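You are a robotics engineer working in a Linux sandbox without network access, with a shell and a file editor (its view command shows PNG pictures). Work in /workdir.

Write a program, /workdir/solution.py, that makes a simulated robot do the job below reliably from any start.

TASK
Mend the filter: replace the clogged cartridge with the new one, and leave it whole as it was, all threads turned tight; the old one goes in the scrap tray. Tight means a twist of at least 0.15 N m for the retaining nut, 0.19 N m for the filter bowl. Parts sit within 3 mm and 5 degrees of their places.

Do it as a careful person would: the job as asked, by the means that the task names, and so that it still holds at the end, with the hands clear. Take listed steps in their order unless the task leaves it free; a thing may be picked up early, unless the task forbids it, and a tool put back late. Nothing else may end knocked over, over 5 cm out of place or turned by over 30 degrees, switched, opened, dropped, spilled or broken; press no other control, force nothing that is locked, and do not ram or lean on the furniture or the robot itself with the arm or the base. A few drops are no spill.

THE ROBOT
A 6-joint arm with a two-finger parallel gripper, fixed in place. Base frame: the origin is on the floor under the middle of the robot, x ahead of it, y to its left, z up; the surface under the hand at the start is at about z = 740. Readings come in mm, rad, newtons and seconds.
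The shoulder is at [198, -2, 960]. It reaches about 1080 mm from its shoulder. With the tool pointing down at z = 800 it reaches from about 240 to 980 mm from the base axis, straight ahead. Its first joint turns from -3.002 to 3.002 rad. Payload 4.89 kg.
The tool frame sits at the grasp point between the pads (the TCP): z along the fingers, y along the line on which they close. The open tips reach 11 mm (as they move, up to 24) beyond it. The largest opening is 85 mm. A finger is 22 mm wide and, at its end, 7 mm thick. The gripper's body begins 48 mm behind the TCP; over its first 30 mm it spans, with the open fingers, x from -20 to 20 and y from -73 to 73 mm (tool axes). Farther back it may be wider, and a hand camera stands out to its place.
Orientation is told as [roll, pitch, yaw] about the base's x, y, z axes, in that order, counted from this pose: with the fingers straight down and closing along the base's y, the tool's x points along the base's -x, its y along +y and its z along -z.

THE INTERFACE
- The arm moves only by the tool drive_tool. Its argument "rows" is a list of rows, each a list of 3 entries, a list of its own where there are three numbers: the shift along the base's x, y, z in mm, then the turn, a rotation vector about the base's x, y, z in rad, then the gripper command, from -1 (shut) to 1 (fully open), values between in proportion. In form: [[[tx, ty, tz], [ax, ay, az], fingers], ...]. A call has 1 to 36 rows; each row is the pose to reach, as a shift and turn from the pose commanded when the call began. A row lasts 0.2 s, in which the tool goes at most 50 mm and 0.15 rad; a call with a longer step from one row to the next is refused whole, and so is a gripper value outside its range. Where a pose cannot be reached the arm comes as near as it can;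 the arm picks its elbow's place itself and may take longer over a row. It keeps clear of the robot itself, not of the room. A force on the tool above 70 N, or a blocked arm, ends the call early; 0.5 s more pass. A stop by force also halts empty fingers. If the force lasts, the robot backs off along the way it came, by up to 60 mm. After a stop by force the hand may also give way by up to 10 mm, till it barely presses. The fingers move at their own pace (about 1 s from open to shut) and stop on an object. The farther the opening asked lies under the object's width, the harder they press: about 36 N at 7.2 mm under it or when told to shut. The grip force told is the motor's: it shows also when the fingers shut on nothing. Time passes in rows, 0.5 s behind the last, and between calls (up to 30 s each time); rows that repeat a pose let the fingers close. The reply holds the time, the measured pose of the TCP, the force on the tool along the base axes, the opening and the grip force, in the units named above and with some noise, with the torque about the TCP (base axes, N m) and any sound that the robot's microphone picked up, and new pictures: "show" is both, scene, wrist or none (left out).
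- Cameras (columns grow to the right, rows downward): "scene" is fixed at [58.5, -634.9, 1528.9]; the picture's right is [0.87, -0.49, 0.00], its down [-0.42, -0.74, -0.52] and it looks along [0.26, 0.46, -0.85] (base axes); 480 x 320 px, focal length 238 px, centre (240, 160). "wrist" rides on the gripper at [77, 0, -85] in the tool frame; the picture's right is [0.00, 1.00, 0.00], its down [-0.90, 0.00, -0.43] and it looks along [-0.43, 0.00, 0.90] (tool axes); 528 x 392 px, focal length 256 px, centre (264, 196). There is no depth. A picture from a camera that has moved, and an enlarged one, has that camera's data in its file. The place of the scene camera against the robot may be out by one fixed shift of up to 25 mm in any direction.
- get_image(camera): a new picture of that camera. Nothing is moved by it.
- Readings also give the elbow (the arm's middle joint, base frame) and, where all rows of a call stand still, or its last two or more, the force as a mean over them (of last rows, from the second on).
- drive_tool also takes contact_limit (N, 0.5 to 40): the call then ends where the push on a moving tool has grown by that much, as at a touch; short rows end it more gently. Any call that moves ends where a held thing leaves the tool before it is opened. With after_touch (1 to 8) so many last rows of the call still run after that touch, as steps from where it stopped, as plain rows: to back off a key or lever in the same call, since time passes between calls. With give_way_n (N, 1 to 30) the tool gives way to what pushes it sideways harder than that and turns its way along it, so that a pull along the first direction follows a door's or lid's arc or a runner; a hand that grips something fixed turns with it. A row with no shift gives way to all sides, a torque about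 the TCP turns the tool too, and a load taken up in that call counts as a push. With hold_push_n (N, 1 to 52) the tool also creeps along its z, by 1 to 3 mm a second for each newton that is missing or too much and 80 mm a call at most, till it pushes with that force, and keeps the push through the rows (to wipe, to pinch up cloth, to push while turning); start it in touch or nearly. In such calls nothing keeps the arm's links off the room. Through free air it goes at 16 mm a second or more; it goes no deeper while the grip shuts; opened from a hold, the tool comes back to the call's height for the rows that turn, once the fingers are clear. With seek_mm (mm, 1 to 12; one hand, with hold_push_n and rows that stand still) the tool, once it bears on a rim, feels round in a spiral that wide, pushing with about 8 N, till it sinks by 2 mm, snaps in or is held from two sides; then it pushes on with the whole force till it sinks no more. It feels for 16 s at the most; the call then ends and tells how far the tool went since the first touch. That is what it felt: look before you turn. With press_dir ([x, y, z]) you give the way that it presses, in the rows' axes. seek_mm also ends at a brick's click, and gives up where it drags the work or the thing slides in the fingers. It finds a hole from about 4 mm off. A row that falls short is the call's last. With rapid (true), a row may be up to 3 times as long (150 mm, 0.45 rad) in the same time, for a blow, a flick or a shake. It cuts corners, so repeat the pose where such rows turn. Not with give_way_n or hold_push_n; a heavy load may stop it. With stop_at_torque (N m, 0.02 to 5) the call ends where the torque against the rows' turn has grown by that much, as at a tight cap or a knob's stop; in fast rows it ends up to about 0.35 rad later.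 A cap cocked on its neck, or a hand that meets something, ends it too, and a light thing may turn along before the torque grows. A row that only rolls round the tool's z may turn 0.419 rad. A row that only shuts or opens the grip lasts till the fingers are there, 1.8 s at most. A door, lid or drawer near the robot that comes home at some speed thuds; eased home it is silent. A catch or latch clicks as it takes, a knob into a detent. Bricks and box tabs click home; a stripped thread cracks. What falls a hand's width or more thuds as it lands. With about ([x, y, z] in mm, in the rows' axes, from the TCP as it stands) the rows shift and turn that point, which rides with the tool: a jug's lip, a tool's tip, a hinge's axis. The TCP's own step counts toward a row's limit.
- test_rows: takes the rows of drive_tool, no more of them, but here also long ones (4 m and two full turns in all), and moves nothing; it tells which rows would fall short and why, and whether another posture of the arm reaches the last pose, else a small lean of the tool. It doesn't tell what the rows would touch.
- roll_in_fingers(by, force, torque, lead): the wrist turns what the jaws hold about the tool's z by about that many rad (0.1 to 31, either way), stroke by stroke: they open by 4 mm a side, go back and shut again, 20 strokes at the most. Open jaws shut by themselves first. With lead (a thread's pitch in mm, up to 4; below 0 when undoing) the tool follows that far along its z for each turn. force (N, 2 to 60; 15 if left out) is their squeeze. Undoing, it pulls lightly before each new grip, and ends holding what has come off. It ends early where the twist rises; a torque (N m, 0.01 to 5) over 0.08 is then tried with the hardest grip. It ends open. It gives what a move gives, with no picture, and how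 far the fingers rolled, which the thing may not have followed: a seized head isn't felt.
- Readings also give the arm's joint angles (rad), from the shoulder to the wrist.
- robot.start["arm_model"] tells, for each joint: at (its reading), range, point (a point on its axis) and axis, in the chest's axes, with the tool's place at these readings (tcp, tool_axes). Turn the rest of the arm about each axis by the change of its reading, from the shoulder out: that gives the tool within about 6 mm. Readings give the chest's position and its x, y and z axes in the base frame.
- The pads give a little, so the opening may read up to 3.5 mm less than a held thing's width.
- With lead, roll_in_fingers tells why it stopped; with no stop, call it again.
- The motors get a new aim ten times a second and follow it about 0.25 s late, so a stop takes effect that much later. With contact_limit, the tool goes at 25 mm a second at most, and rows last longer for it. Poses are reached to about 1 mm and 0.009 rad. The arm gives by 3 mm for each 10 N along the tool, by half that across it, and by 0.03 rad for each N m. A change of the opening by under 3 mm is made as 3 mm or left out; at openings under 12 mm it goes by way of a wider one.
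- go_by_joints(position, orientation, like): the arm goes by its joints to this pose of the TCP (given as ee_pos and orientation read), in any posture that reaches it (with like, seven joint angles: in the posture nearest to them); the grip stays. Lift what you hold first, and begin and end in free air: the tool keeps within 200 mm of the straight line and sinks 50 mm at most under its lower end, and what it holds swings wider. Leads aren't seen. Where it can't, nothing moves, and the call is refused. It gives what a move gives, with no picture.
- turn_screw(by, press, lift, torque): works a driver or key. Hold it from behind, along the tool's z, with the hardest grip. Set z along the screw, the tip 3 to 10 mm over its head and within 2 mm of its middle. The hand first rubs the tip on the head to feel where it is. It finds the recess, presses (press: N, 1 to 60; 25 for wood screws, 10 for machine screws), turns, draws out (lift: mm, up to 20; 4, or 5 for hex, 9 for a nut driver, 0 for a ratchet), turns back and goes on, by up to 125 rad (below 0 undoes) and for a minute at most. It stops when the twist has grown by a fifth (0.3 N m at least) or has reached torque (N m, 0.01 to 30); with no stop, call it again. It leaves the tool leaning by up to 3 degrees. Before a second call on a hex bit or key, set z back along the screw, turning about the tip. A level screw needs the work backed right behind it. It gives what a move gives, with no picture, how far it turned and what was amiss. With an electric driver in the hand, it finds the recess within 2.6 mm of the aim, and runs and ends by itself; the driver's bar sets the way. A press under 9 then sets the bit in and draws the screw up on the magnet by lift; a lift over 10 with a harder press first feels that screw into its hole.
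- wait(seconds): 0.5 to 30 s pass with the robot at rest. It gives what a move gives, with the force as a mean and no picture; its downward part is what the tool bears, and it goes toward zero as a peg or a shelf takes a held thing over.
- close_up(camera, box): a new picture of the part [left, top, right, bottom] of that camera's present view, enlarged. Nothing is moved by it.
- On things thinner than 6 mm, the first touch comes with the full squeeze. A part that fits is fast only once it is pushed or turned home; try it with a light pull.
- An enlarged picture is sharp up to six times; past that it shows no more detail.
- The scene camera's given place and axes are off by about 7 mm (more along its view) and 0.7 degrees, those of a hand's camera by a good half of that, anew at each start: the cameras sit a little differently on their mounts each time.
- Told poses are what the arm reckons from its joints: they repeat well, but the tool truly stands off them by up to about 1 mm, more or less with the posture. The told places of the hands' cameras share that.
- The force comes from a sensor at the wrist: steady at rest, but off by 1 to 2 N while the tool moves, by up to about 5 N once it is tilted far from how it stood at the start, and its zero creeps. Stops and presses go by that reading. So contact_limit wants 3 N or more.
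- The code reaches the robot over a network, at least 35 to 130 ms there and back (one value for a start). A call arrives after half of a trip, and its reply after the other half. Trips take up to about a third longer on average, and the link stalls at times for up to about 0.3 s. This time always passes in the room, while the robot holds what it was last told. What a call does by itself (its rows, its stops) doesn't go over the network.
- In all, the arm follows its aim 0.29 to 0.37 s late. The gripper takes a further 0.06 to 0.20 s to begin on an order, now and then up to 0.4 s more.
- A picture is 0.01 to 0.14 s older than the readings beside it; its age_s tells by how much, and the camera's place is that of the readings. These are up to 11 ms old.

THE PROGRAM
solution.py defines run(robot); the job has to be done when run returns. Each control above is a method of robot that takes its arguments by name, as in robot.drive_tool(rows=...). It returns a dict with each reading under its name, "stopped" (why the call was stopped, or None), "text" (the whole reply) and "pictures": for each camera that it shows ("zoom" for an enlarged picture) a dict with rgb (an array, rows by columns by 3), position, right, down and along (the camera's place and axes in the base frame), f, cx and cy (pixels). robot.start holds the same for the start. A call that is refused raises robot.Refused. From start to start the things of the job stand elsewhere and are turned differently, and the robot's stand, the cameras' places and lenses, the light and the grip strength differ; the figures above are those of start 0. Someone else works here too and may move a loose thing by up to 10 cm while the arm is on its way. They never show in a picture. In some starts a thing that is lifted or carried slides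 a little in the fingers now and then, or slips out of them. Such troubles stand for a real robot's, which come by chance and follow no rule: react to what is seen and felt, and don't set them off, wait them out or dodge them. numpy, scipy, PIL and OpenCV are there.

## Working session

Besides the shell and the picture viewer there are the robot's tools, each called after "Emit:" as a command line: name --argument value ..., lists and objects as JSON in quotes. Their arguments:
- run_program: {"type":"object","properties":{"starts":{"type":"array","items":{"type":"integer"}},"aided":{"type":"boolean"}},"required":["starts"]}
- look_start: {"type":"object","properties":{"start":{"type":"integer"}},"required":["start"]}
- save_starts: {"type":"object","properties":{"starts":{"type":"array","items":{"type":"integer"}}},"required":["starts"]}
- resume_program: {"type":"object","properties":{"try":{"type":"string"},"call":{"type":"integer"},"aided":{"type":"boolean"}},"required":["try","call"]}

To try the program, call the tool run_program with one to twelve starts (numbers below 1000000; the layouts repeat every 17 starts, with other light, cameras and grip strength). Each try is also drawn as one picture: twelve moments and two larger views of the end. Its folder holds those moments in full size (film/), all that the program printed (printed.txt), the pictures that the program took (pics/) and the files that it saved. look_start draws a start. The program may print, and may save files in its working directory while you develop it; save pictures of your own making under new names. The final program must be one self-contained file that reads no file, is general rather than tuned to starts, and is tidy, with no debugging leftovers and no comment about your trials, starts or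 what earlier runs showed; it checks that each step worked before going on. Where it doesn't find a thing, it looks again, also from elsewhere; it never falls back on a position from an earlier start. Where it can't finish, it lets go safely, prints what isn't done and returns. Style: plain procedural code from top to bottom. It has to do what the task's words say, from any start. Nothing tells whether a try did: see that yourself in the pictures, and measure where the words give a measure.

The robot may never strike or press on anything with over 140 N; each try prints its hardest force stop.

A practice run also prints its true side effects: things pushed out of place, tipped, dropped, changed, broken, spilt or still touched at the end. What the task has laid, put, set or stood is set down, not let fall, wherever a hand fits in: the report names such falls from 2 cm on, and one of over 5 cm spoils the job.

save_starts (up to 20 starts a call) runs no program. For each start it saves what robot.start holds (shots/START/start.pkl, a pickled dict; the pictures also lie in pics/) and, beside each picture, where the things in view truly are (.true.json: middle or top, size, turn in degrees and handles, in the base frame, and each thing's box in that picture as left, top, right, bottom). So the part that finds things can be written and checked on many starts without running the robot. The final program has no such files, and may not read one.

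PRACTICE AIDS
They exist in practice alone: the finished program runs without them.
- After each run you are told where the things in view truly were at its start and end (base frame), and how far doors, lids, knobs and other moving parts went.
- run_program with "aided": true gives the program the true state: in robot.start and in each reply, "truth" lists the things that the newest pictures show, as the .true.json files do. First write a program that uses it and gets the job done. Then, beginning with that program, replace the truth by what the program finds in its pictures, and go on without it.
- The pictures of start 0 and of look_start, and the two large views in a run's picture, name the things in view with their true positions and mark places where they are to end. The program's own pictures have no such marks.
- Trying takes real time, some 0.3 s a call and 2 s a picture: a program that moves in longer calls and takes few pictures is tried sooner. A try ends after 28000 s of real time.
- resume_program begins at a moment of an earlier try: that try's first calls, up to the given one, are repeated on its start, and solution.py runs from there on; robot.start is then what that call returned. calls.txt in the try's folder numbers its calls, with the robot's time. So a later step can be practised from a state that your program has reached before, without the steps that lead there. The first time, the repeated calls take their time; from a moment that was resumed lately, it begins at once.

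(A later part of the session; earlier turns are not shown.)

```bash
cd /workdir; ls; ls dev dev/src runs; wc -l dev/src/*.py; cat dev/build.sh
```

```text
dev
pics
runs
shots
solution.py
start0
tools_show.py
dev:
base.py
build.sh
ed.py
eye.py
fix010.pkl
mont.py
src
stat.py
t_bare.py
t_bowl.py
t_cal.py
t_col.py
t_col2.py
t_dim.py
t_h.py
t_hand.py
t_map.py
t_near.py
t_on.py
t_pat.py
t_plain.py
t_rough.py
t_turn.py
t_zoom.py
util.py
vis.py

dev/src:
devtail.py
main.py
main_v1.py
x_capture.py
x_drop.py
x_resume.py
x_short.py

runs:
002_start10
003_start10
004_start10
005_start10
006_start10
007_start10
008_start10
009_start10
010_start0
010_start1
010_start2
010_start3
010_start5
010_start6
011_start1
012_start1
013_start10
014_start10
015_start10
016_start1
016_start10
017_start1
017_start2
018_start1
019_start10
020_start0
020_start11
020_start13
020_start16
020_start3
020_start8
021_start12
021_start14
021_start15
021_start19
021_start22
021_start23
021_start4
021_start7
021_start8
021_start9
022_start14
   71 dev/src/devtail.py
 1094 dev/src/main.py
  922 dev/src/main_v1.py
   31 dev/src/x_capture.py
    7 dev/src/x_drop.py
   33 dev/src/x_resume.py
    8 dev/src/x_short.py
 2166 total
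#!/bin/bash
cd /workdir/dev/src
if [ "$1" = clean ]; then cp main.py /workdir/solution.py; else cat main.py devtail.py $@ > /workdir/solution.py; fi
python3 -c "import ast;ast.parse(open('/workdir/solution.py').read())" && wc -l /workdir/solution.py
```

```bash
cd /workdir; sed -n 1,420p dev/src/main.py
```

```text
"""Mends the air filter: strips it down, swaps the cartridge and builds it up again.

Lengths are in mm and angles in rad. A tool pose is [x, y, z, yaw, tilt]. Every part is round, so
its pose is its foot and its axis. Heights on the filter are counted from the table top.
"""
from contextlib import suppress

import cv2
import numpy as np
from scipy.linalg import null_space
from scipy.ndimage import distance_transform_edt, map_coordinates
from scipy.optimize import least_squares, minimize
from scipy.spatial.transform import Rotation

UP = np.array([0.0, 0.0, 1.0])
FINGERS_DOWN = np.diag([-1.0, 1.0, -1.0])
ROUGH_TABLE = 740.0
SURVEY_HEIGHT = 360.0
TIP_REACH = 23.2
CELL, WORK_REACH, MAP_REACH = 5.0, 480.0, 720.0

# drums: (radius, from, to) along the axis; rims: (radius, height) of holes and other sharp circles;
# mark: height of the coloured spot; seat: height of the foot on the filter; grip: TCP above the foot;
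# thread: how far the part screws down; tight: the twist to check for, and the twist to end with.
CARTRIDGE = dict(height=34, radius=13.3, width=26.5, mark=17, seat=67, grip=38, thread=0,
                 drums=[(13.3, 0, 34)], rims=[(8.4, 0), (8.4, 34)])
PARTS = {
    "guard": dict(height=92, radius=25.5, width=51, mark=46, seat=50, grip=75, thread=0,
                  drums=[(25.5, 0, 92)], rims=[(23.5, 0), (7.5, 92)]),
    "bowl": dict(height=100, radius=22, width=44, mark=94, seat=50, grip=73, thread=5, pitch=2, tight=(0.33, 0.45),
                 drums=[(22, 0, 84), (5.4, 88, 96.5)], rims=[(3, 100)]),
    "nut": dict(height=17, radius=11.3, width=22.7, mark=10, seat=112, grip=26.5, thread=6, pitch=1, tight=(0.22, 0.33),
                drums=[(6.5, 0, 4), (11.3, 4, 17)], rims=[(3.1, 0), (3.1, 17)]),
    "baffle": dict(height=11.3, radius=16.5, width=25, mark=6, seat=101, grip=28.5, thread=0,
                   drums=[(16.5, 0, 2.7), (12.5, 2.7, 11.3)], rims=[(3.3, 0), (3.3, 11.3)]),
    "old cartridge": CARTRIDGE,
    "new cartridge": CARTRIDGE,
}
STUD_TOP, BOWL_TOP = 123, 150

# Hue (degrees) and its tolerance, range of saturation, range of brightness relative to the surroundings.
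COLOURS = {
    "guard": (215, 22, 0.5, 1, 0.15, 99),
    "bowl": (43, 15, 0.35, 1, 0.4, 99),
    "nut": (357, 14, 0.45, 1, 0.3, 99),
    "baffle": (42, 12, 0.55, 1, 0.4, 99),
    "old cartridge": (28, 14, 0.3, 0.58, 0.2, 1.4),
    "old cartridge in the tray": (28, 14, 0.3, 0.58, 0.2, 0.88),
    "new cartridge": (0, 181, 0, 0.25, 1.22, 99),
    "tray": (21, 10, 0.6, 1, 0.6, 99),
}

arm = {}
world = {}


class Trouble(Exception):
    """A step did not work."""


class OutOfReach(Trouble):
    """The arm cannot get to a pose."""


# ---------------------------------------------------------------- geometry

def unit(vectors):
    return vectors / np.linalg.norm(vectors, axis=-1, keepdims=True)


def heading(angle):
    return np.array([np.cos(angle), np.sin(angle), 0.0])


def bearing(point):
    return np.arctan2(point[1], point[0])


def wrapped(angle, near=0.0):
    return near + (angle - near + np.pi) % (2 * np.pi) - np.pi


def apart(points, other):
    """Distance seen from above."""
    return np.linalg.norm(np.asarray(points)[..., :2] - np.asarray(other)[..., :2], axis=-1)


def above(point, height):
    """The point that lies this high over the table, straight over or under the given one."""
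    return np.array([point[0], point[1], world["table"] + height])


def tool_axes(yaw, tilt):
    return Rotation.from_euler("yz", [tilt, yaw]).as_matrix() @ FINGERS_DOWN


def middle_of(name):
    foot, axis = world["loose"][name]
    return foot + axis * PARTS[name]["height"] / 2


def underside(name, foot, axis):
    """How high the lowest point of a part is over the table."""
    slant = np.linalg.norm(axis[:2])
    return min(foot[2] + z * axis[2] - radius * slant for radius, *ends in PARTS[name]["drums"] for z in ends) - world["table"]


# ---------------------------------------------------------------- moving the arm

def measured():
    """The tool's pose and axes as they were last read."""
    roll, tilt, yaw = arm["reading"]["orientation"]
    pose = np.array([*arm["reading"]["ee_pos"], wrapped(yaw, arm["pose"][3]), tilt])
    return pose, Rotation.from_euler("xyz", [roll, tilt, yaw]).as_matrix() @ FINGERS_DOWN


def step_to(pose):
    """The shift and the turn from the commanded pose to another one."""
    return pose[:3] - arm["pose"][:3], Rotation.from_matrix(tool_axes(*pose[3:]) @ arm["axes"].T).as_rotvec()


def send(steps, **limits):
    """Runs one call of (shift, turn) rows and returns why it stopped, if it did."""
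    fingers = float(np.clip(arm["opening"] / 42.5 - 1, -1, 1))
    rows = [[list(map(float, shift)), list(map(float, turn)), fingers] for shift, turn in steps]
    arm["reading"] = arm["robot"].drive_tool(rows=rows, **limits)
    return arm["reading"]["stopped"]


def check_grip():
    name = arm["holds"]
    if name and (arm["reading"]["grip_width"] < arm["width"] - 9 or "left the tool" in (arm["reading"]["stopped"] or "")):
        arm["holds"] = None
        world["lost at"] = measured()[0][:3]
        raise Trouble(f"the {name} slipped out of the fingers")


def move(place=None, yaw=None, tilt=None, step=35.0, turn=0.13, **limits):
    """Drives the tool along a straight line. Returns whether one of the limits ended the move.

    Rows count from the commanded pose, so arm["pose"] keeps track of that.
    """
    if arm["holds"] not in world["fitted"] and np.abs(measured()[0] - arm["pose"])[:3].max() > 2:
        arm["pose"] = np.array([*measured()[0][:3], *arm["pose"][3:]])
    start = arm["pose"]
    goal = np.array([*(start[:3] if place is None else place),
                     start[3] if yaw is None else yaw, start[4] if tilt is None else tilt])
    count = int(max(np.linalg.norm((goal - start)[:3]) / step, np.abs(goal - start)[3:].sum() / turn)) + 1
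    poses = [*np.linspace(start, goal, count + 1)[1:], goal, goal]
    while poses:
        batch, poses = poses[:24], poses[24:]
        stopped = send(map(step_to, batch), **limits)
        arm["pose"], arm["axes"] = batch[-1], tool_axes(*batch[-1][3:])
        if stopped and "row's line" in stopped:
            way = unit((goal - start)[:3] + 1e-9)
            arm["pose"] = np.array([*(start[:3] + way * (way @ (measured()[0] - start)[:3])), *goal[3:]])
        elif stopped or "out of reach" in arm["reading"]["text"]:
            arm["pose"] = batch[len(batch) // 2]
            arm["pose"], arm["axes"] = measured()
        check_grip()
        if stopped and "left the tool" in stopped:
            return move(goal[:3], *goal[3:], step, turn, **limits)
        if stopped and not limits:
            raise Trouble(f"the arm was stopped ({stopped})")
        if stopped:
            return True
        if np.abs(arm["pose"] - batch[-1])[:3].max() > 8 or np.abs(arm["pose"] - batch[-1])[3:].max() > 0.1:
            raise OutOfReach("the arm cannot reach the place")
    return False


def can_reach(poses):
    rows = [[list(map(float, shift)), list(map(float, turn)), 1.0] for shift, turn in map(step_to, poses)]
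    return "short by" not in arm["robot"].test_rows(rows=rows)["text"]


def set_fingers(opening):
    arm["opening"] = opening
    send([(np.zeros(3), np.zeros(3))] * 3)


def close_on(name, hang):
    """Grips a part whose lowest point is `hang` under the TCP."""
    part = PARTS[name]
    set_fingers(0)
    if not part["width"] - 4 < arm["reading"]["grip_width"] < 2 * part["radius"] + 4:
        set_fingers(2 * part["radius"] + 18)
        raise Trouble(f"the fingers did not close on the {name}")
    arm.update(holds=name, width=arm["reading"]["grip_width"], hang=hang)


def let_go(gap=16):
    arm["holds"] = None
    set_fingers(arm["width"] + gap)


def feel_down(height, force=4, step=2):
    """Lowers the TCP toward this height over the table. Returns the height of a touch, or None."""
    if move(above(arm["pose"], height), step=step, contact_limit=force):
        return arm["pose"][2] - world["table"]
    return None


def seek():
    """Feels round with a light push till the held part drops over what it stands on. Returns the TCP's height then."""
    send([(np.zeros(3), np.zeros(3))] * 3, hold_push_n=8, seek_mm=5)
    arm["pose"], arm["axes"] = measured()
    check_grip()
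    return arm["pose"][2] - world["table"]


def safe_height():
    """The TCP height at which the fingers, and what they hold, pass over the filter and the parts."""
    top = BOWL_TOP if "bowl" in world["fitted"] else STUD_TOP + 6
    return top + 20 + max(arm["hang"] if arm["holds"] else 0, 26)


def rise():
    if arm["pose"][2] < world["table"] + safe_height() - 1:
        move(above(arm["pose"], safe_height()), step=15 if arm["holds"] else 35)


def travel(point, yaw=None, height=None):
    """Goes up and across to stand over a point with the fingers down, or as near as the arm reaches at that height."""
    height = safe_height() if height is None else height
    rise()
    point = point * min(1, np.sqrt(995 ** 2 - (height + 140) ** 2) / apart(point, [0, 0]))
    move(above(point, height), bearing(point) if yaw is None else yaw, 0.0, step=25 if arm["holds"] else 40)


# ---------------------------------------------------------------- pictures

def view_of(picture, correction):
    """A picture with its camera put right by a shift and a turn in the camera's own axes."""
    axes = np.array([picture["right"], picture["down"], picture["along"]], float).T
    return dict(rgb=picture["rgb"], picture=picture, eye=picture["position"] + axes @ correction[:3],
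                axes=axes @ Rotation.from_rotvec(correction[3:]).as_matrix(),
                f=picture["f"], centre=np.array([picture["cx"], picture["cy"]]) - 0.5)


def project(view, points):
    local = (points - view["eye"]) @ view["axes"]
    return view["centre"] + view["f"] * local[..., :2] / np.maximum(local[..., 2:], 1)


def unproject(view, pixels, height):
    flat = (np.asarray(pixels, float) - view["centre"]) / view["f"]
    rays = np.insert(flat, 2, 1.0, axis=-1) @ view["axes"].T
    return view["eye"] + rays * (world["table"] + height - view["eye"][2]) / np.minimum(rays[..., 2:], -1e-3)


def sample(image, pixels):
    at = [pixels[..., 1].ravel(), pixels[..., 0].ravel()]
    return map_coordinates(image.astype(np.float32, copy=False), at, order=1).reshape(pixels.shape[:-1])


def look():
    return view_of(arm["robot"].get_image(camera="wrist")["pictures"]["wrist"], world["correction"])


def look_from(point, height=SURVEY_HEIGHT, yaw=None):
    """A picture from over a point, or from as far as the arm gets on the way there."""
    if not arm["holds"]:
        arm["opening"] = 85
    with suppress(OutOfReach):
        travel(point, yaw, height)
    return look()


def look_closely(point, radius):
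    """An enlarged picture of what lies within a radius of a point."""
    pose, axes = measured()
    lens = arm["lens"]
    view = dict(lens, eye=pose[:3] + axes @ lens["eye"], axes=axes @ lens["axes"])
    view["eye"] = view["eye"] + view["axes"] @ world["correction"][:3]
    size = np.array(lens["rgb"].shape[1::-1])
    half = size / size[1] * np.clip(view["f"] * radius / ((point - view["eye"]) @ view["axes"][:, 2]), 34, size[1] / 2)
    centre = np.clip(project(view, point), half, size - half)
    box = [int(round(edge)) for edge in (*(centre - half), *(centre + half))]
    return view_of(arm["robot"].close_up(camera="wrist", box=box)["pictures"]["zoom"], world["correction"])


def colour_mask(view, name):
    if "hsv" not in view:
        smooth = cv2.GaussianBlur(view["rgb"].astype(np.float32), (0, 0), 0.7)
        hue, saturation, _ = cv2.split(cv2.cvtColor(smooth / np.float32(world["grey"]), cv2.COLOR_RGB2HSV))
        small = cv2.resize(view["rgb"].max(2), None, fx=64 / view["f"], fy=64 / view["f"], interpolation=cv2.INTER_AREA)
        surroundings = cv2.resize(cv2.medianBlur(small, 21), hue.shape[::-1])
        view["hsv"] = hue, saturation, smooth.max(2) / np.maximum(surroundings, 0.85 * world["grey"].max())
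    hue, saturation, value = view["hsv"]
    middle, spread, pale, vivid, dark, bright = COLOURS[name]
    return ((np.abs((hue - middle + 180) % 360 - 180) < spread) & (saturation >= pale) & (saturation <= vivid)
            & (value > dark) & (value < bright))


def blobs(view, name):
    """The convex outlines of the solid patches of a thing's colour, each with its middle and area in pixels."""
    mask = cv2.morphologyEx(colour_mask(view, name).astype(np.uint8), cv2.MORPH_CLOSE, np.ones((3, 3), np.uint8))
    _, labels, stats, _ = cv2.connectedComponentsWithStats(mask)
    found = []
    for label in np.flatnonzero(stats[1:, cv2.CC_STAT_AREA] > 7) + 1:
        hull = cv2.convexHull(cv2.findNonZero((labels == label).astype(np.uint8))).astype(np.float32)
        pixel, area = middle_and_area(hull)
        if 4 < area < 3 * stats[label, cv2.CC_STAT_AREA]:
            found.append((hull, pixel, area))
    return found


def middle_and_area(hull):
    moments = cv2.moments(hull)
    return np.array([moments["m10"], moments["m01"]]) / max(moments["m00"], 1e-6), moments["m00"]


def outline(part, foot, axis, eye):
    """Points and tangents along those edges of a part that can be seen from the eye."""
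    high = (eye - foot) @ axis
    across = eye - foot - high * axis + [1e-6, 2e-6, 3e-6]
    off = np.linalg.norm(across)
    frame = np.array([across / off, np.cross(axis, across / off), axis])
    points, tangents = [], []
    for radius, z in part["rims"] + [(radius, z) for radius, *ends in part["drums"] for z in ends]:
        for angle in np.linspace(0, 2 * np.pi, int(16 + 2.5 * radius), endpoint=False):
            points.append(radius * heading(angle) + z * UP)
            tangents.append(heading(angle + np.pi / 2))
    for radius, low, top in part["drums"]:
        for z in np.arange(low + 1.5, top - 1, 3) if off > radius else ():
            for side in (-1, 1):
                points.append(radius * heading(side * np.arccos(radius / off)) + z * UP)
                tangents.append(UP)
    points, tangents = np.array(points), np.array(tangents)
    sight = points[:, None] + unit([off, 0, high] - points)[:, None] * np.geomspace(0.7, 90, 24)[:, None]
    seen = np.ones(len(points), bool)
    for radius, low, top in part["drums"]:
        seen &= ~((apart(sight, [0, 0]) < radius - 0.1) & (sight[..., 2] > low + 0.1) & (sight[..., 2] < top - 0.1)).any(1)
    return foot + points[seen] @ frame, tangents[seen] @ frame


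def edge_strength(view, blur, pixels, normals):
    if blur not in view:
        image = cv2.GaussianBlur(np.log(view["rgb"].astype(np.float32) + 25), (0, 0), blur) * blur / 8
        dx, dy = cv2.Sobel(image, cv2.CV_32F, 1, 0), cv2.Sobel(image, cv2.CV_32F, 0, 1)
        view[blur] = [(dx * dx).sum(2), (dx * dy).sum(2), (dy * dy).sum(2)]
    xx, xy, yy = (sample(image, pixels) for image in view[blur])
    nx, ny = normals.T
    return np.sqrt(np.maximum(xx * nx * nx + 2 * xy * nx * ny + yy * ny * ny, 0))


def fit(view, name, foot, axis, shifts, turns=(), blurs=(8, 4, 2, 1)):
    """Moves a part's outline along the given shifts and turns till it lies on the picture's edges.

    Returns the share of the outline that then has an edge under it, the foot and the axis.
    """
    part = PARTS[name]
    shifts = np.reshape(shifts, (-1, 3))
    turns = np.reshape(turns, (-1, 3)) / (part["height"] / 2 + 10)
    count = len(shifts) + len(turns)

    def moved(amounts, points):
        turn = Rotation.from_rotvec(amounts[len(shifts):] @ turns).as_matrix()
        return middle + (points - middle) @ turn.T + amounts[:len(shifts)] @ shifts

    def cost(amounts):
        return -np.sqrt(edge_strength(view, blur, project(view, moved(amounts, points)), normals) + 0.003).mean()

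    for blur in blurs:
        middle = foot + axis * part["height"] / 2
        points, tangents = outline(part, foot, axis, view["eye"])
        pixels = project(view, points)
        inside = (pixels > 3).all(1) & (pixels < np.array(view["rgb"].shape[1::-1]) - 4).all(1)
        if inside.mean() < 0.5:
            return 0.0, foot, axis
        normals = unit(project(view, points + 0.1 * tangents) - pixels)[inside, ::-1] * [1, -1]
        points = points[inside]
        step = blur * np.linalg.norm(middle - view["eye"]) / view["f"]
        simplex = np.vstack([np.zeros(count), step * np.eye(count)])
        best = minimize(cost, simplex[0], method="Nelder-Mead",
                        options=dict(initial_simplex=simplex, xatol=step / 30, fatol=1e-4)).x
        foot, tip = moved(best, np.array([foot, foot + axis]))
        axis = unit(tip - foot)
    across = project(view, moved(best, points)) + np.arange(-8, 9)[:, None, None] * normals
    profile = edge_strength(view, 1, across, normals)
    peak = profile[6:11].max(0)
    return np.mean((peak >= 0.8 * profile.max(0)) & (peak > 2 * np.median(profile, 0))), foot, axis


# ---------------------------------------------------------------- finding the filter

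def guard_sightings(view):
    """Places where a blue patch has the shape of the guard on the filter, the best match first."""
    guard = PARTS["guard"]
    level = guard["seat"] + guard["mark"]
    sightings = []
    for hull, pixel, area in blobs(view, "guard"):
        seen = unproject(view, pixel, level)
        foot = above(seen, guard["seat"])
        if not 300 < apart(foot, [0, 0]) < 1050:
            continue
        for _ in range(3):
            model = cv2.convexHull(project(view, outline(guard, foot, UP, view["eye"])[0]).astype(np.float32))
            model_pixel, model_area = middle_and_area(model)
            foot = foot + seen - unproject(view, model_pixel, level)
        shared = cv2.intersectConvexConvex(hull, model)[0]
        sightings.append((shared / (area + model_area - shared), foot))
    return [foot for match, foot in sorted(sightings, key=lambda s: -s[0]) if match > 0.4]


def survey_points(centre):
    ahead, left = heading(bearing(centre)), heading(bearing(centre) + np.pi / 2)
    return [centre + a * ahead + b * left for a, b in ((-220, 140), (-220, -140), (10, -140), (10, 140))]


def swing_to(angle):
    """Takes the hand round the robot in an arc, which keeps the elbow away from the robot's mast."""
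    start, radius = bearing(arm["pose"]), max(apart(arm["pose"], [0, 0]), 600)
    for between in np.linspace(start, angle, 1 + int(abs(angle - start) / 0.3))[1:]:
        with suppress(OutOfReach):
            travel(radius * heading(between), height=SURVEY_HEIGHT)


def survey(guess):
```

```bash
cd /workdir; sed -n 420,780p dev/src/main.py
```

```text
def survey(guess):
    """Takes pictures from high up round a guess. Returns them if they agree that the guard is there."""
    swing_to(bearing(guess))
    views = [look_from(point, yaw=bearing(guess)) for point in survey_points(guess)]
    feet = [foot for view in views for foot in guard_sightings(view)[:2] if apart(foot, guess) < 130]
    if len(feet) < 2 or np.sum(apart(feet, np.median(feet, 0)) < 20) < 2:
        return None
    world["filter"] = np.median(feet, 0)
    return [view["picture"] for view in views]


def find_filter():
    """Starts from what the first pictures show, and sweeps the hand camera round if that fails."""
    views = [view_of(picture, np.zeros(6)) for picture in arm["robot"].start["pictures"].values()]
    first = bearing(arm["pose"])
    for swing in (0, 0.5, 1.0, 1.5, -0.5, -1.0, -1.5, None):
        for guess in [foot for view in views for foot in guard_sightings(view)[:2]]:
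            pictures = survey(guess)
            if pictures:
                return pictures
        if swing is not None:
            angle = np.clip(first - np.sign(first) * swing, -2.6, 2.6)
            swing_to(angle)
            views = [look_from(680 * heading(angle))]
    raise Trouble("the filter was not found")


def solve_camera(pictures):
    """Finds the camera correction and the filter's axis for which all pictures of the guard agree."""
    guard = PARTS["guard"]
    tops = []
    for picture in pictures:
        view = view_of(picture, world["correction"])
        starts = guard_sightings(view)[:1] + [above(world["filter"], guard["seat"])]
        share, foot, _ = max((fit(view, "guard", foot, UP, np.eye(3), blurs=(16, 8, 4, 2, 1)) for foot in starts),
                             key=lambda result: result[0])
        if share > 0.6:
            tops.append((picture, (foot + guard["height"] * UP - view["eye"]) @ view["axes"]))

    def misfit(unknowns):
        errors = [0.03 * unknowns[2:5], 15 * unknowns[5:]]
        for picture, seen in tops:
            view = view_of(picture, unknowns[2:])
            top = (above(unknowns, guard["seat"] + guard["height"]) - view["eye"]) @ view["axes"]
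            errors += [top[:2] * seen[2] / top[2] - seen[:2], [0.2 * (top[2] - seen[2])]]
        return np.concatenate(errors)

    result = least_squares(misfit, [*world["filter"][:2], *world["correction"]])
    if len(tops) < 5 or np.abs(result.fun[6:]).max() > 1.5:
        raise Trouble("the pictures of the guard do not agree")
    world["filter"], world["correction"] = above(result.x, 0), result.x[2:]


def touch_guard(force):
    """Presses on the guard's top with the fingertips. Returns how far over its proper height it is then felt."""
    level = PARTS["guard"]["seat"] + PARTS["guard"]["height"] + TIP_REACH
    set_fingers(30)
    touch = feel_down(level - 22, force, step=2 if force < 10 else 1)
    if touch is None:
        raise Trouble("the guard is not where it was seen")
    move(above(world["filter"], level + 15))
    return touch - level


def measure_filter():
    """Uses the guard as a gauge for the hand camera, and touches its top to learn the table's height."""
    guard = PARTS["guard"]
    top = guard["seat"] + guard["height"]
    yaw = bearing(world["filter"])
    view = look_from(world["filter"], top + 110)
    for foot in [foot for foot in guard_sightings(view) if apart(foot, world["filter"]) < 50][:1]:
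        share, foot, _ = fit(view, "guard", foot, UP, np.eye(3), blurs=(4, 2, 1))
        if share > 0.6:
            world["table"], world["filter"] = foot[2] - guard["seat"], foot
    pictures = []
    for back, left, height, swing in ((0, 0, 105, 0), (0, 0, 50, 0), (0, 0, 50, 1.4), (35, 50, 55, 0), (0, 0, 50, -1.4), (35, -50, 55, 0)):
        point = world["filter"] - back * heading(yaw) + left * heading(yaw + np.pi / 2)
        move(above(point, top + height), yaw + swing)
        pictures.append(look_closely(above(world["filter"], top - 25), 62)["picture"])
    solve_camera(pictures)
    move(above(world["filter"], top + 55), yaw)
    world["table"] += touch_guard(4)
    solve_camera(pictures)


# ---------------------------------------------------------------- the table and the room for the hand

def bare_table(view):
    """Which pixels show nothing but the table top."""
    logs = np.log((cv2.GaussianBlur(view["rgb"].astype(np.float32), (0, 0), 1.2) + 5) / np.float32(world["grey"] + 5))
    light = logs.mean(2)
    slope = np.hypot(cv2.Sobel(light, cv2.CV_32F, 1, 0), cv2.Sobel(light, cv2.CV_32F, 0, 1)) / 8
    plain = ((np.abs(logs[..., 0] - logs[..., 2]) < 0.08) & (np.abs(logs[..., 1] - light) < 0.035)
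             & (np.abs(light + 0.1) < 0.5) & (slope < 0.025))
    return cv2.morphologyEx(plain.astype(np.uint8), cv2.MORPH_OPEN, np.ones((7, 7), np.uint8))


def see_tray(view):
    """Notes the tray's corners if the view shows the whole of it."""
    for hull, _, _ in sorted(blobs(view, "tray"), key=lambda blob: -blob[2])[:2]:
        box = cv2.minAreaRect(unproject(view, hull[:, 0], 22)[:, :2].astype(np.float32))
        if np.abs(np.sort(box[1]) - [100, 130]).max() < 14 and apart(box[0], world["filter"]) < WORK_REACH + 100:
            world["tray"] = cv2.boxPoints(box)
            return True
    return False


def map_table(pictures):
    """Learns the table's colour, and where the tray, the new cartridge and all other things are."""
    views = [view_of(picture, world["correction"]) for picture in pictures]
    line = np.arange(-MAP_REACH, MAP_REACH + 1, CELL)
    cells = np.dstack([*np.meshgrid(line, line), np.zeros((len(line),) * 2)]) + above(world["filter"], 0)
    near = cells[(apart(cells, world["filter"]) < 250) & (apart(cells, [0, 0]) < apart(world["filter"], [0, 0]))]
    colours = np.vstack([np.transpose([sample(view["rgb"][..., c], project(view, near)) for c in range(3)]) for view in views])
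    colours = colours[colours.min(1) > 0]
    tints = colours / colours.mean(1, keepdims=True)
    world["grey"] = np.median(tints, 0) * np.median(colours.mean(1))
    bare = np.any([sample(bare_table(view), project(view, cells)) > 0.9 for view in views], 0)
    clutter = cv2.morphologyEx(bare.astype(np.uint8), cv2.MORPH_OPEN, np.ones((7, 7), np.uint8)) == 0
    clutter &= apart(cells, world["filter"]) > 105
    if any(see_tray(view) for view in views):
        clutter &= apart(cells, world["tray"].mean(0)) > 110
    clutter = cv2.morphologyEx(clutter.astype(np.uint8), cv2.MORPH_OPEN, np.ones((15, 15), np.uint8))
    world.update(cells=cells, clutter=distance_transform_edt(clutter) * CELL)
    find("new cartridge", views)
    if "tray" not in world:
        find_tray()


def in_reach(point):
    """Whether the arm gets to a point from the filter without passing over unknown things."""
    line = np.linspace(world["filter"][:2], point[:2], 60)
    depth = sample(world["clutter"], (line - world["cells"][0, 0, :2]) / CELL)
    return 330 < apart(point, [0, 0]) < 990 and apart(point, world["filter"]) < WORK_REACH and depth.max() < 20


def obstacles(but=None):
    """What the hand has to keep clear of, as upright cylinders: x, y, radius and height."""
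    x, y, _ = world["filter"]
    stack = (26, BOWL_TOP) if "bowl" in world["fitted"] else (17, STUD_TOP + 6)
    found = [(x, y, 72, 8), (x, y, 42, 52), (x, y, *stack)]
    for name, (foot, axis) in world["loose"].items():
        part = PARTS[name]
        if name != but and abs(axis[2]) > 0.7:
            found.append((*foot[:2], part["radius"], part["height"]))
        elif name != but:
            found += [(*(foot + axis * part["height"] * k)[:2], part["radius"], 2 * part["radius"]) for k in (0.1, 0.5, 0.9)]
    for corner, following in zip(world["tray"], np.roll(world["tray"], 1, 0)):
        found += [(*point, 3, 25) for point in np.linspace(corner, following, 14)]
    border = world["cells"][(world["clutter"] > 0) & (world["clutter"] < 1.2 * CELL)][::3]
    return np.array(found + [(*point[:2], 0, 265 if apart(point, [0, 0]) > 620 else 40) for point in border])


def hand_room(pose, opening, things):
    """The least gap between the obstacles and the hand and wrist, which are taken as a set of balls."""
    half = opening / 2
    balls = [(77, 0, -92, 24), (45, 0, -100, 20), (0, 0, -70, 24), (0, 0, -110, 42), (0, 0, -170, 45), (0, 0, -242, 60)]
    for side in (-1, 1):
        balls += [(x, side * (half + 4), z, 5) for x in (-7, 7) for z in (18, 5, -10)]
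        balls += [(0, side * (half + 12), -22, 13), (0, side * (half + 18), -42, 15), (0, side * (half / 2 + 32), -65, 21)]
    balls = np.array(balls, float)
    centres = pose[:3] + balls[:, :3] @ tool_axes(*pose[3:]).T
    wrist = centres[5] - 100 * heading(bearing(centres[5]) - 0.25)
    centres = np.vstack([centres, wrist, wrist - 127 * heading(bearing(centres[5]) - 0.25 + np.pi / 2)])
    beside = np.maximum(apart(centres[:, None], things) - things[:, 2], 0)
    over = np.maximum(centres[:, 2:] - world["table"] - things[:, 3], 0)
    return (np.hypot(beside, over).min(1) - [*balls[:, 3], 60, 60]).min()


def roomiest_yaw(place, opening, name, yaws=None):
    """The yaw, close to the usual one if it can be, at which the hand has room at a place."""
    usual = bearing(place)
    yaws = usual + np.arange(-2.6, 2.3, 0.2) if yaws is None else yaws
    things = obstacles(name)
    return max(yaws, key=lambda yaw: min(hand_room(np.array([*place, yaw, 0]), opening, things), 22) - 2 * abs(yaw - usual))


def free_spots(name):
    """Spots for a part on the table, the best first: close to the filter, with room all round."""
    spots = world["cells"][::4, ::4].reshape(-1, 3)
    radius = apart(spots, [0, 0])
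    spots = spots[(radius > 450) & (radius < 860) & (apart(spots, world["tray"].mean(0)) > 100)
                  & (apart(spots, world["filter"]) < WORK_REACH)]
    things = obstacles(name)
    wanted = np.select([things[:, 3] > 200, things[:, 3] > 60], [140, 90], 65)
    lack = np.maximum(wanted - apart(spots[:, None], things) + things[:, 2], 0).max(1)
    cost = apart(spots, world["filter"]) + 0.3 * apart(spots, [0, 0]) + 6 * lack
    return [spot for spot in spots[np.argsort(cost)[:400]] if in_reach(spot)]


def leans(name):
    """How far the hand leans when it grips a part to turn it over, and when it sets it down."""
    return (-0.78, 1.27) if name == "baffle" else (-np.pi / 6, np.pi / 3)


def turning_place(name):
    """A spot and a yaw at which the hand has room to lean far over to either side."""
    things = obstacles(name)
    first, last = leans(name)
    choices = []
    for spot in world["cells"][::7, ::7].reshape(-1, 3):
        if not (480 < apart(spot, [0, 0]) < 900 and in_reach(spot) and (apart(things, spot) - things[:, 2]).min() > 70):
            continue
        for yaw in bearing(spot) - 0.25 + np.array([-1.8, -1.15, -0.5, 0.5, 1.15, 1.8]):
            if apart(spot + 240 * heading(yaw), [0, 0]) < 950:
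                poses = [np.array([*above(spot, 25), yaw, tilt]) for tilt in (first, 0, last / 2, last)]
                room = min(hand_room(pose, 70, things) for pose in [*poses, poses[1] + [0, 0, 0, np.pi, 0]])
                choices.append((0.04 * apart(spot, world["filter"]) - min(room, 40), poses))
    for _, poses in sorted(choices, key=lambda choice: choice[0])[:30]:
        if can_reach([poses[1] + [0, 0, 200, 0, 0], *poses]):
            return poses[0][:3], poses[0][3]
    raise Trouble(f"there is no room to stand the {name} up")


# ---------------------------------------------------------------- finding the parts

def patches(view, name, colour=None):
    """The pixels at which the view shows a patch of about the part's colour and size."""
    part = PARTS[name]
    full = 110 if name == "bowl" else 2 * part["radius"] * max(part["height"], 1.5 * part["radius"])
    found = []
    for hull, pixel, area in blobs(view, colour or name):
        point = unproject(view, pixel, part["radius"])
        size = area * ((point - view["eye"]) @ view["axes"][:, 2] / view["f"]) ** 2
        short, long = sorted(cv2.minAreaRect(hull)[1])
        if 0.15 * full < size < 4 * full and long < 4 * short:
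            found.append(pixel)
    return found


def shows_colour(view, name, foot, axis):
    """Whether the part's colour is seen where it should be for this pose."""
    part = PARTS[name]
    shape = dict(drums=part["drums"][1:], rims=[]) if name == "bowl" else part
    hull = cv2.convexHull(np.int32(project(view, outline(shape, foot, axis, view["eye"])[0])))
    inside = cv2.fillConvexPoly(np.zeros(view["rgb"].shape[:2], np.uint8), hull, 1) > 0
    return inside.any() and colour_mask(view, name)[inside].mean() > 0.15


def resting_pose(wide, pixel, name):
    """Tries each way in which a part can rest with its coloured spot at a pixel. Returns the best, or None.

    It is first taken to stand or lie on the table. If that fits badly, it may rest askew or on something else.
    """
    part = PARTS[name]
    standing = [(UP, 0)] + ([] if name == "bowl" or part is CARTRIDGE else [(-UP, part["height"])])
    lying = [(heading(angle), part["radius"]) for angle in np.arange(0, 2 * np.pi, np.pi / 6)]
    askew = [(unit(axis + rise * UP), height) for axis, _ in lying[::2] for rise in (0, 1.2, -1.2)[:len(standing) + 1]
             for height in (25, 65)]
    raised = [(axis, height + floor) for axis, height in standing for floor in (8, 50, 100)]

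    def start(axis, height):
        return unproject(wide, pixel, height + axis[2] * part["mark"]) - axis * part["mark"]

    best, least = None, 0.55
    for poses in (standing, lying, raised + askew):
        feet = [start(*pose) for pose in poses]
        if poses is standing or poses is lying:
            ends = np.vstack([[foot, foot + axis * part["height"]] for foot, (axis, _) in zip(feet, poses)])
            spread = part["height"] / 4 if poses is standing else apart(ends, ends.mean(0)).max()
            view = look_closely(ends.mean(0), spread + part["radius"] + 12)
        for foot, (axis, _) in zip(feet, poses):
            if poses is standing or poses is lying:
                share, foot, axis = fit(view, name, foot, axis, np.eye(3)[:2], [UP] * (poses is lying), blurs=(16, 8, 4, 2, 1))
            else:
                share, foot, axis = fit(view, name, foot, axis, np.eye(3), null_space([axis]).T, blurs=(16, 8, 4, 2, 1))
                share -= 0.08
            if share > least and -5 < underside(name, foot, axis) < STUD_TOP + 10 and shows_colour(view, name, foot, axis):
                best, least = (foot, axis), share
        if least > (0.76 if poses is standing else 0.68):
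            break
    return best


def examine(name, point):
    """Looks for a part from over a point, and notes how it rests."""
    view = look_from(point, max(safe_height(), PARTS[name]["height"] + 100))
    pixels = sorted(patches(view, name), key=lambda pixel: apart(unproject(view, pixel, PARTS[name]["mark"]), point))
    for pixel in pixels[:2]:
        seen = unproject(view, pixel, PARTS[name]["mark"])
        pose = resting_pose(view, pixel, name) if apart(seen, point) < 70 else None
        if pose and in_reach(pose[0]):
            world["loose"][name] = pose
            return True
    return False


def overviews(last):
    """Views from high up: first over a place, then all round the filter, from two sides."""
    for swing in (0, 1.2):
        for point in [last] + survey_points(world["filter"]):
            yield look_from(point, yaw=bearing(point) + swing)


def find(name, views=()):
    """Finds a part on the table, where it was last or elsewhere."""
    last = middle_of(name) if name in world["loose"] else world["lost at"]
    if name in world["loose"] and examine(name, last):
        return
    for source in (views, overviews(last)):
        for view in source:
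            points = [unproject(view, pixel, PARTS[name]["radius"]) for pixel in patches(view, name)]
            points = sorted(filter(in_reach, points), key=lambda point: (apart(point, world["filter"]) < 80, apart(point, last)))
            if any(examine(name, point) for point in points[:3]):
                return
    raise Trouble(f"the {name} is nowhere to be seen")


def find_tray():
    if not any(see_tray(view) for view in overviews(world["tray"].mean(0) if "tray" in world else world["filter"])):
        raise Trouble("the scrap tray is nowhere to be seen")


def height_on_filter(name):
    """Looks at the filter. Returns how far over its seat the part is, or None if it is not on there."""
    part = PARTS[name]
    arm["opening"] = 85
    travel(world["filter"], height=max(safe_height(), part["seat"] + part["height"] + 50))
    seat = above(world["filter"], part["seat"])
    view = look_closely(seat + UP * 0.6 * part["height"], part["radius"] + part["height"] / 4 + 12)
    share, foot, _ = max((fit(view, name, seat + UP * lift, UP, [UP, view["axes"][:, 0]], blurs=(4, 2, 1))
                          for lift in (0, part["thread"] + 2)), key=lambda result: result[0])
    lift = foot[2] - seat[2]
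    there = share > 0.58 and apart(foot, seat) < 3 and -3.5 < lift < part["thread"] + 6
    return lift if there and shows_colour(view, name, foot, UP) else None


def offset_from_grip(name):
    """How far to the side an upright part is seen from its proper place between the fingers; None if it is not seen.

    Where a step has failed a few times already, a part that is not seen is left to the sense of touch.
    """
    part = PARTS[name]
    pose, axes = measured()
    foot = pose[:3] + axes[:, 2] * part["grip"]
    view = look_closely(foot + UP * 0.65 * part["height"], part["radius"] + part["height"] / 5 + 8)
    share, seen, _ = fit(view, name, foot, -axes[:, 2], axes.T[:2], blurs=(16, 8, 4, 2, 1))
    if share > 0.55 or share > 0.35 and shows_colour(view, name, seen, UP):
        return (seen - foot) * [1, 1, 0]
    return np.zeros(3) if world["failures"] > 2 else None


# ---------------------------------------------------------------- handling parts on the table

def stands_on_table(name):
    foot, axis = world["loose"][name]
    return axis[2] > 0.99 and underside(name, foot, axis) < 3


def lift_off(name, force):
    """Lifts a part that has just been gripped, taking care that it is free."""
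    world["loose"].pop(name, None)
    world["lost at"] = arm["pose"][:3]
    if move(arm["pose"][:3] + 16 * UP, step=2, contact_limit=force):
        let_go(12)
        raise Trouble(f"the {name} does not come free")


def pick_up(name):
    """Grips a loose part from above, however it rests."""
    part = PARTS[name]
```

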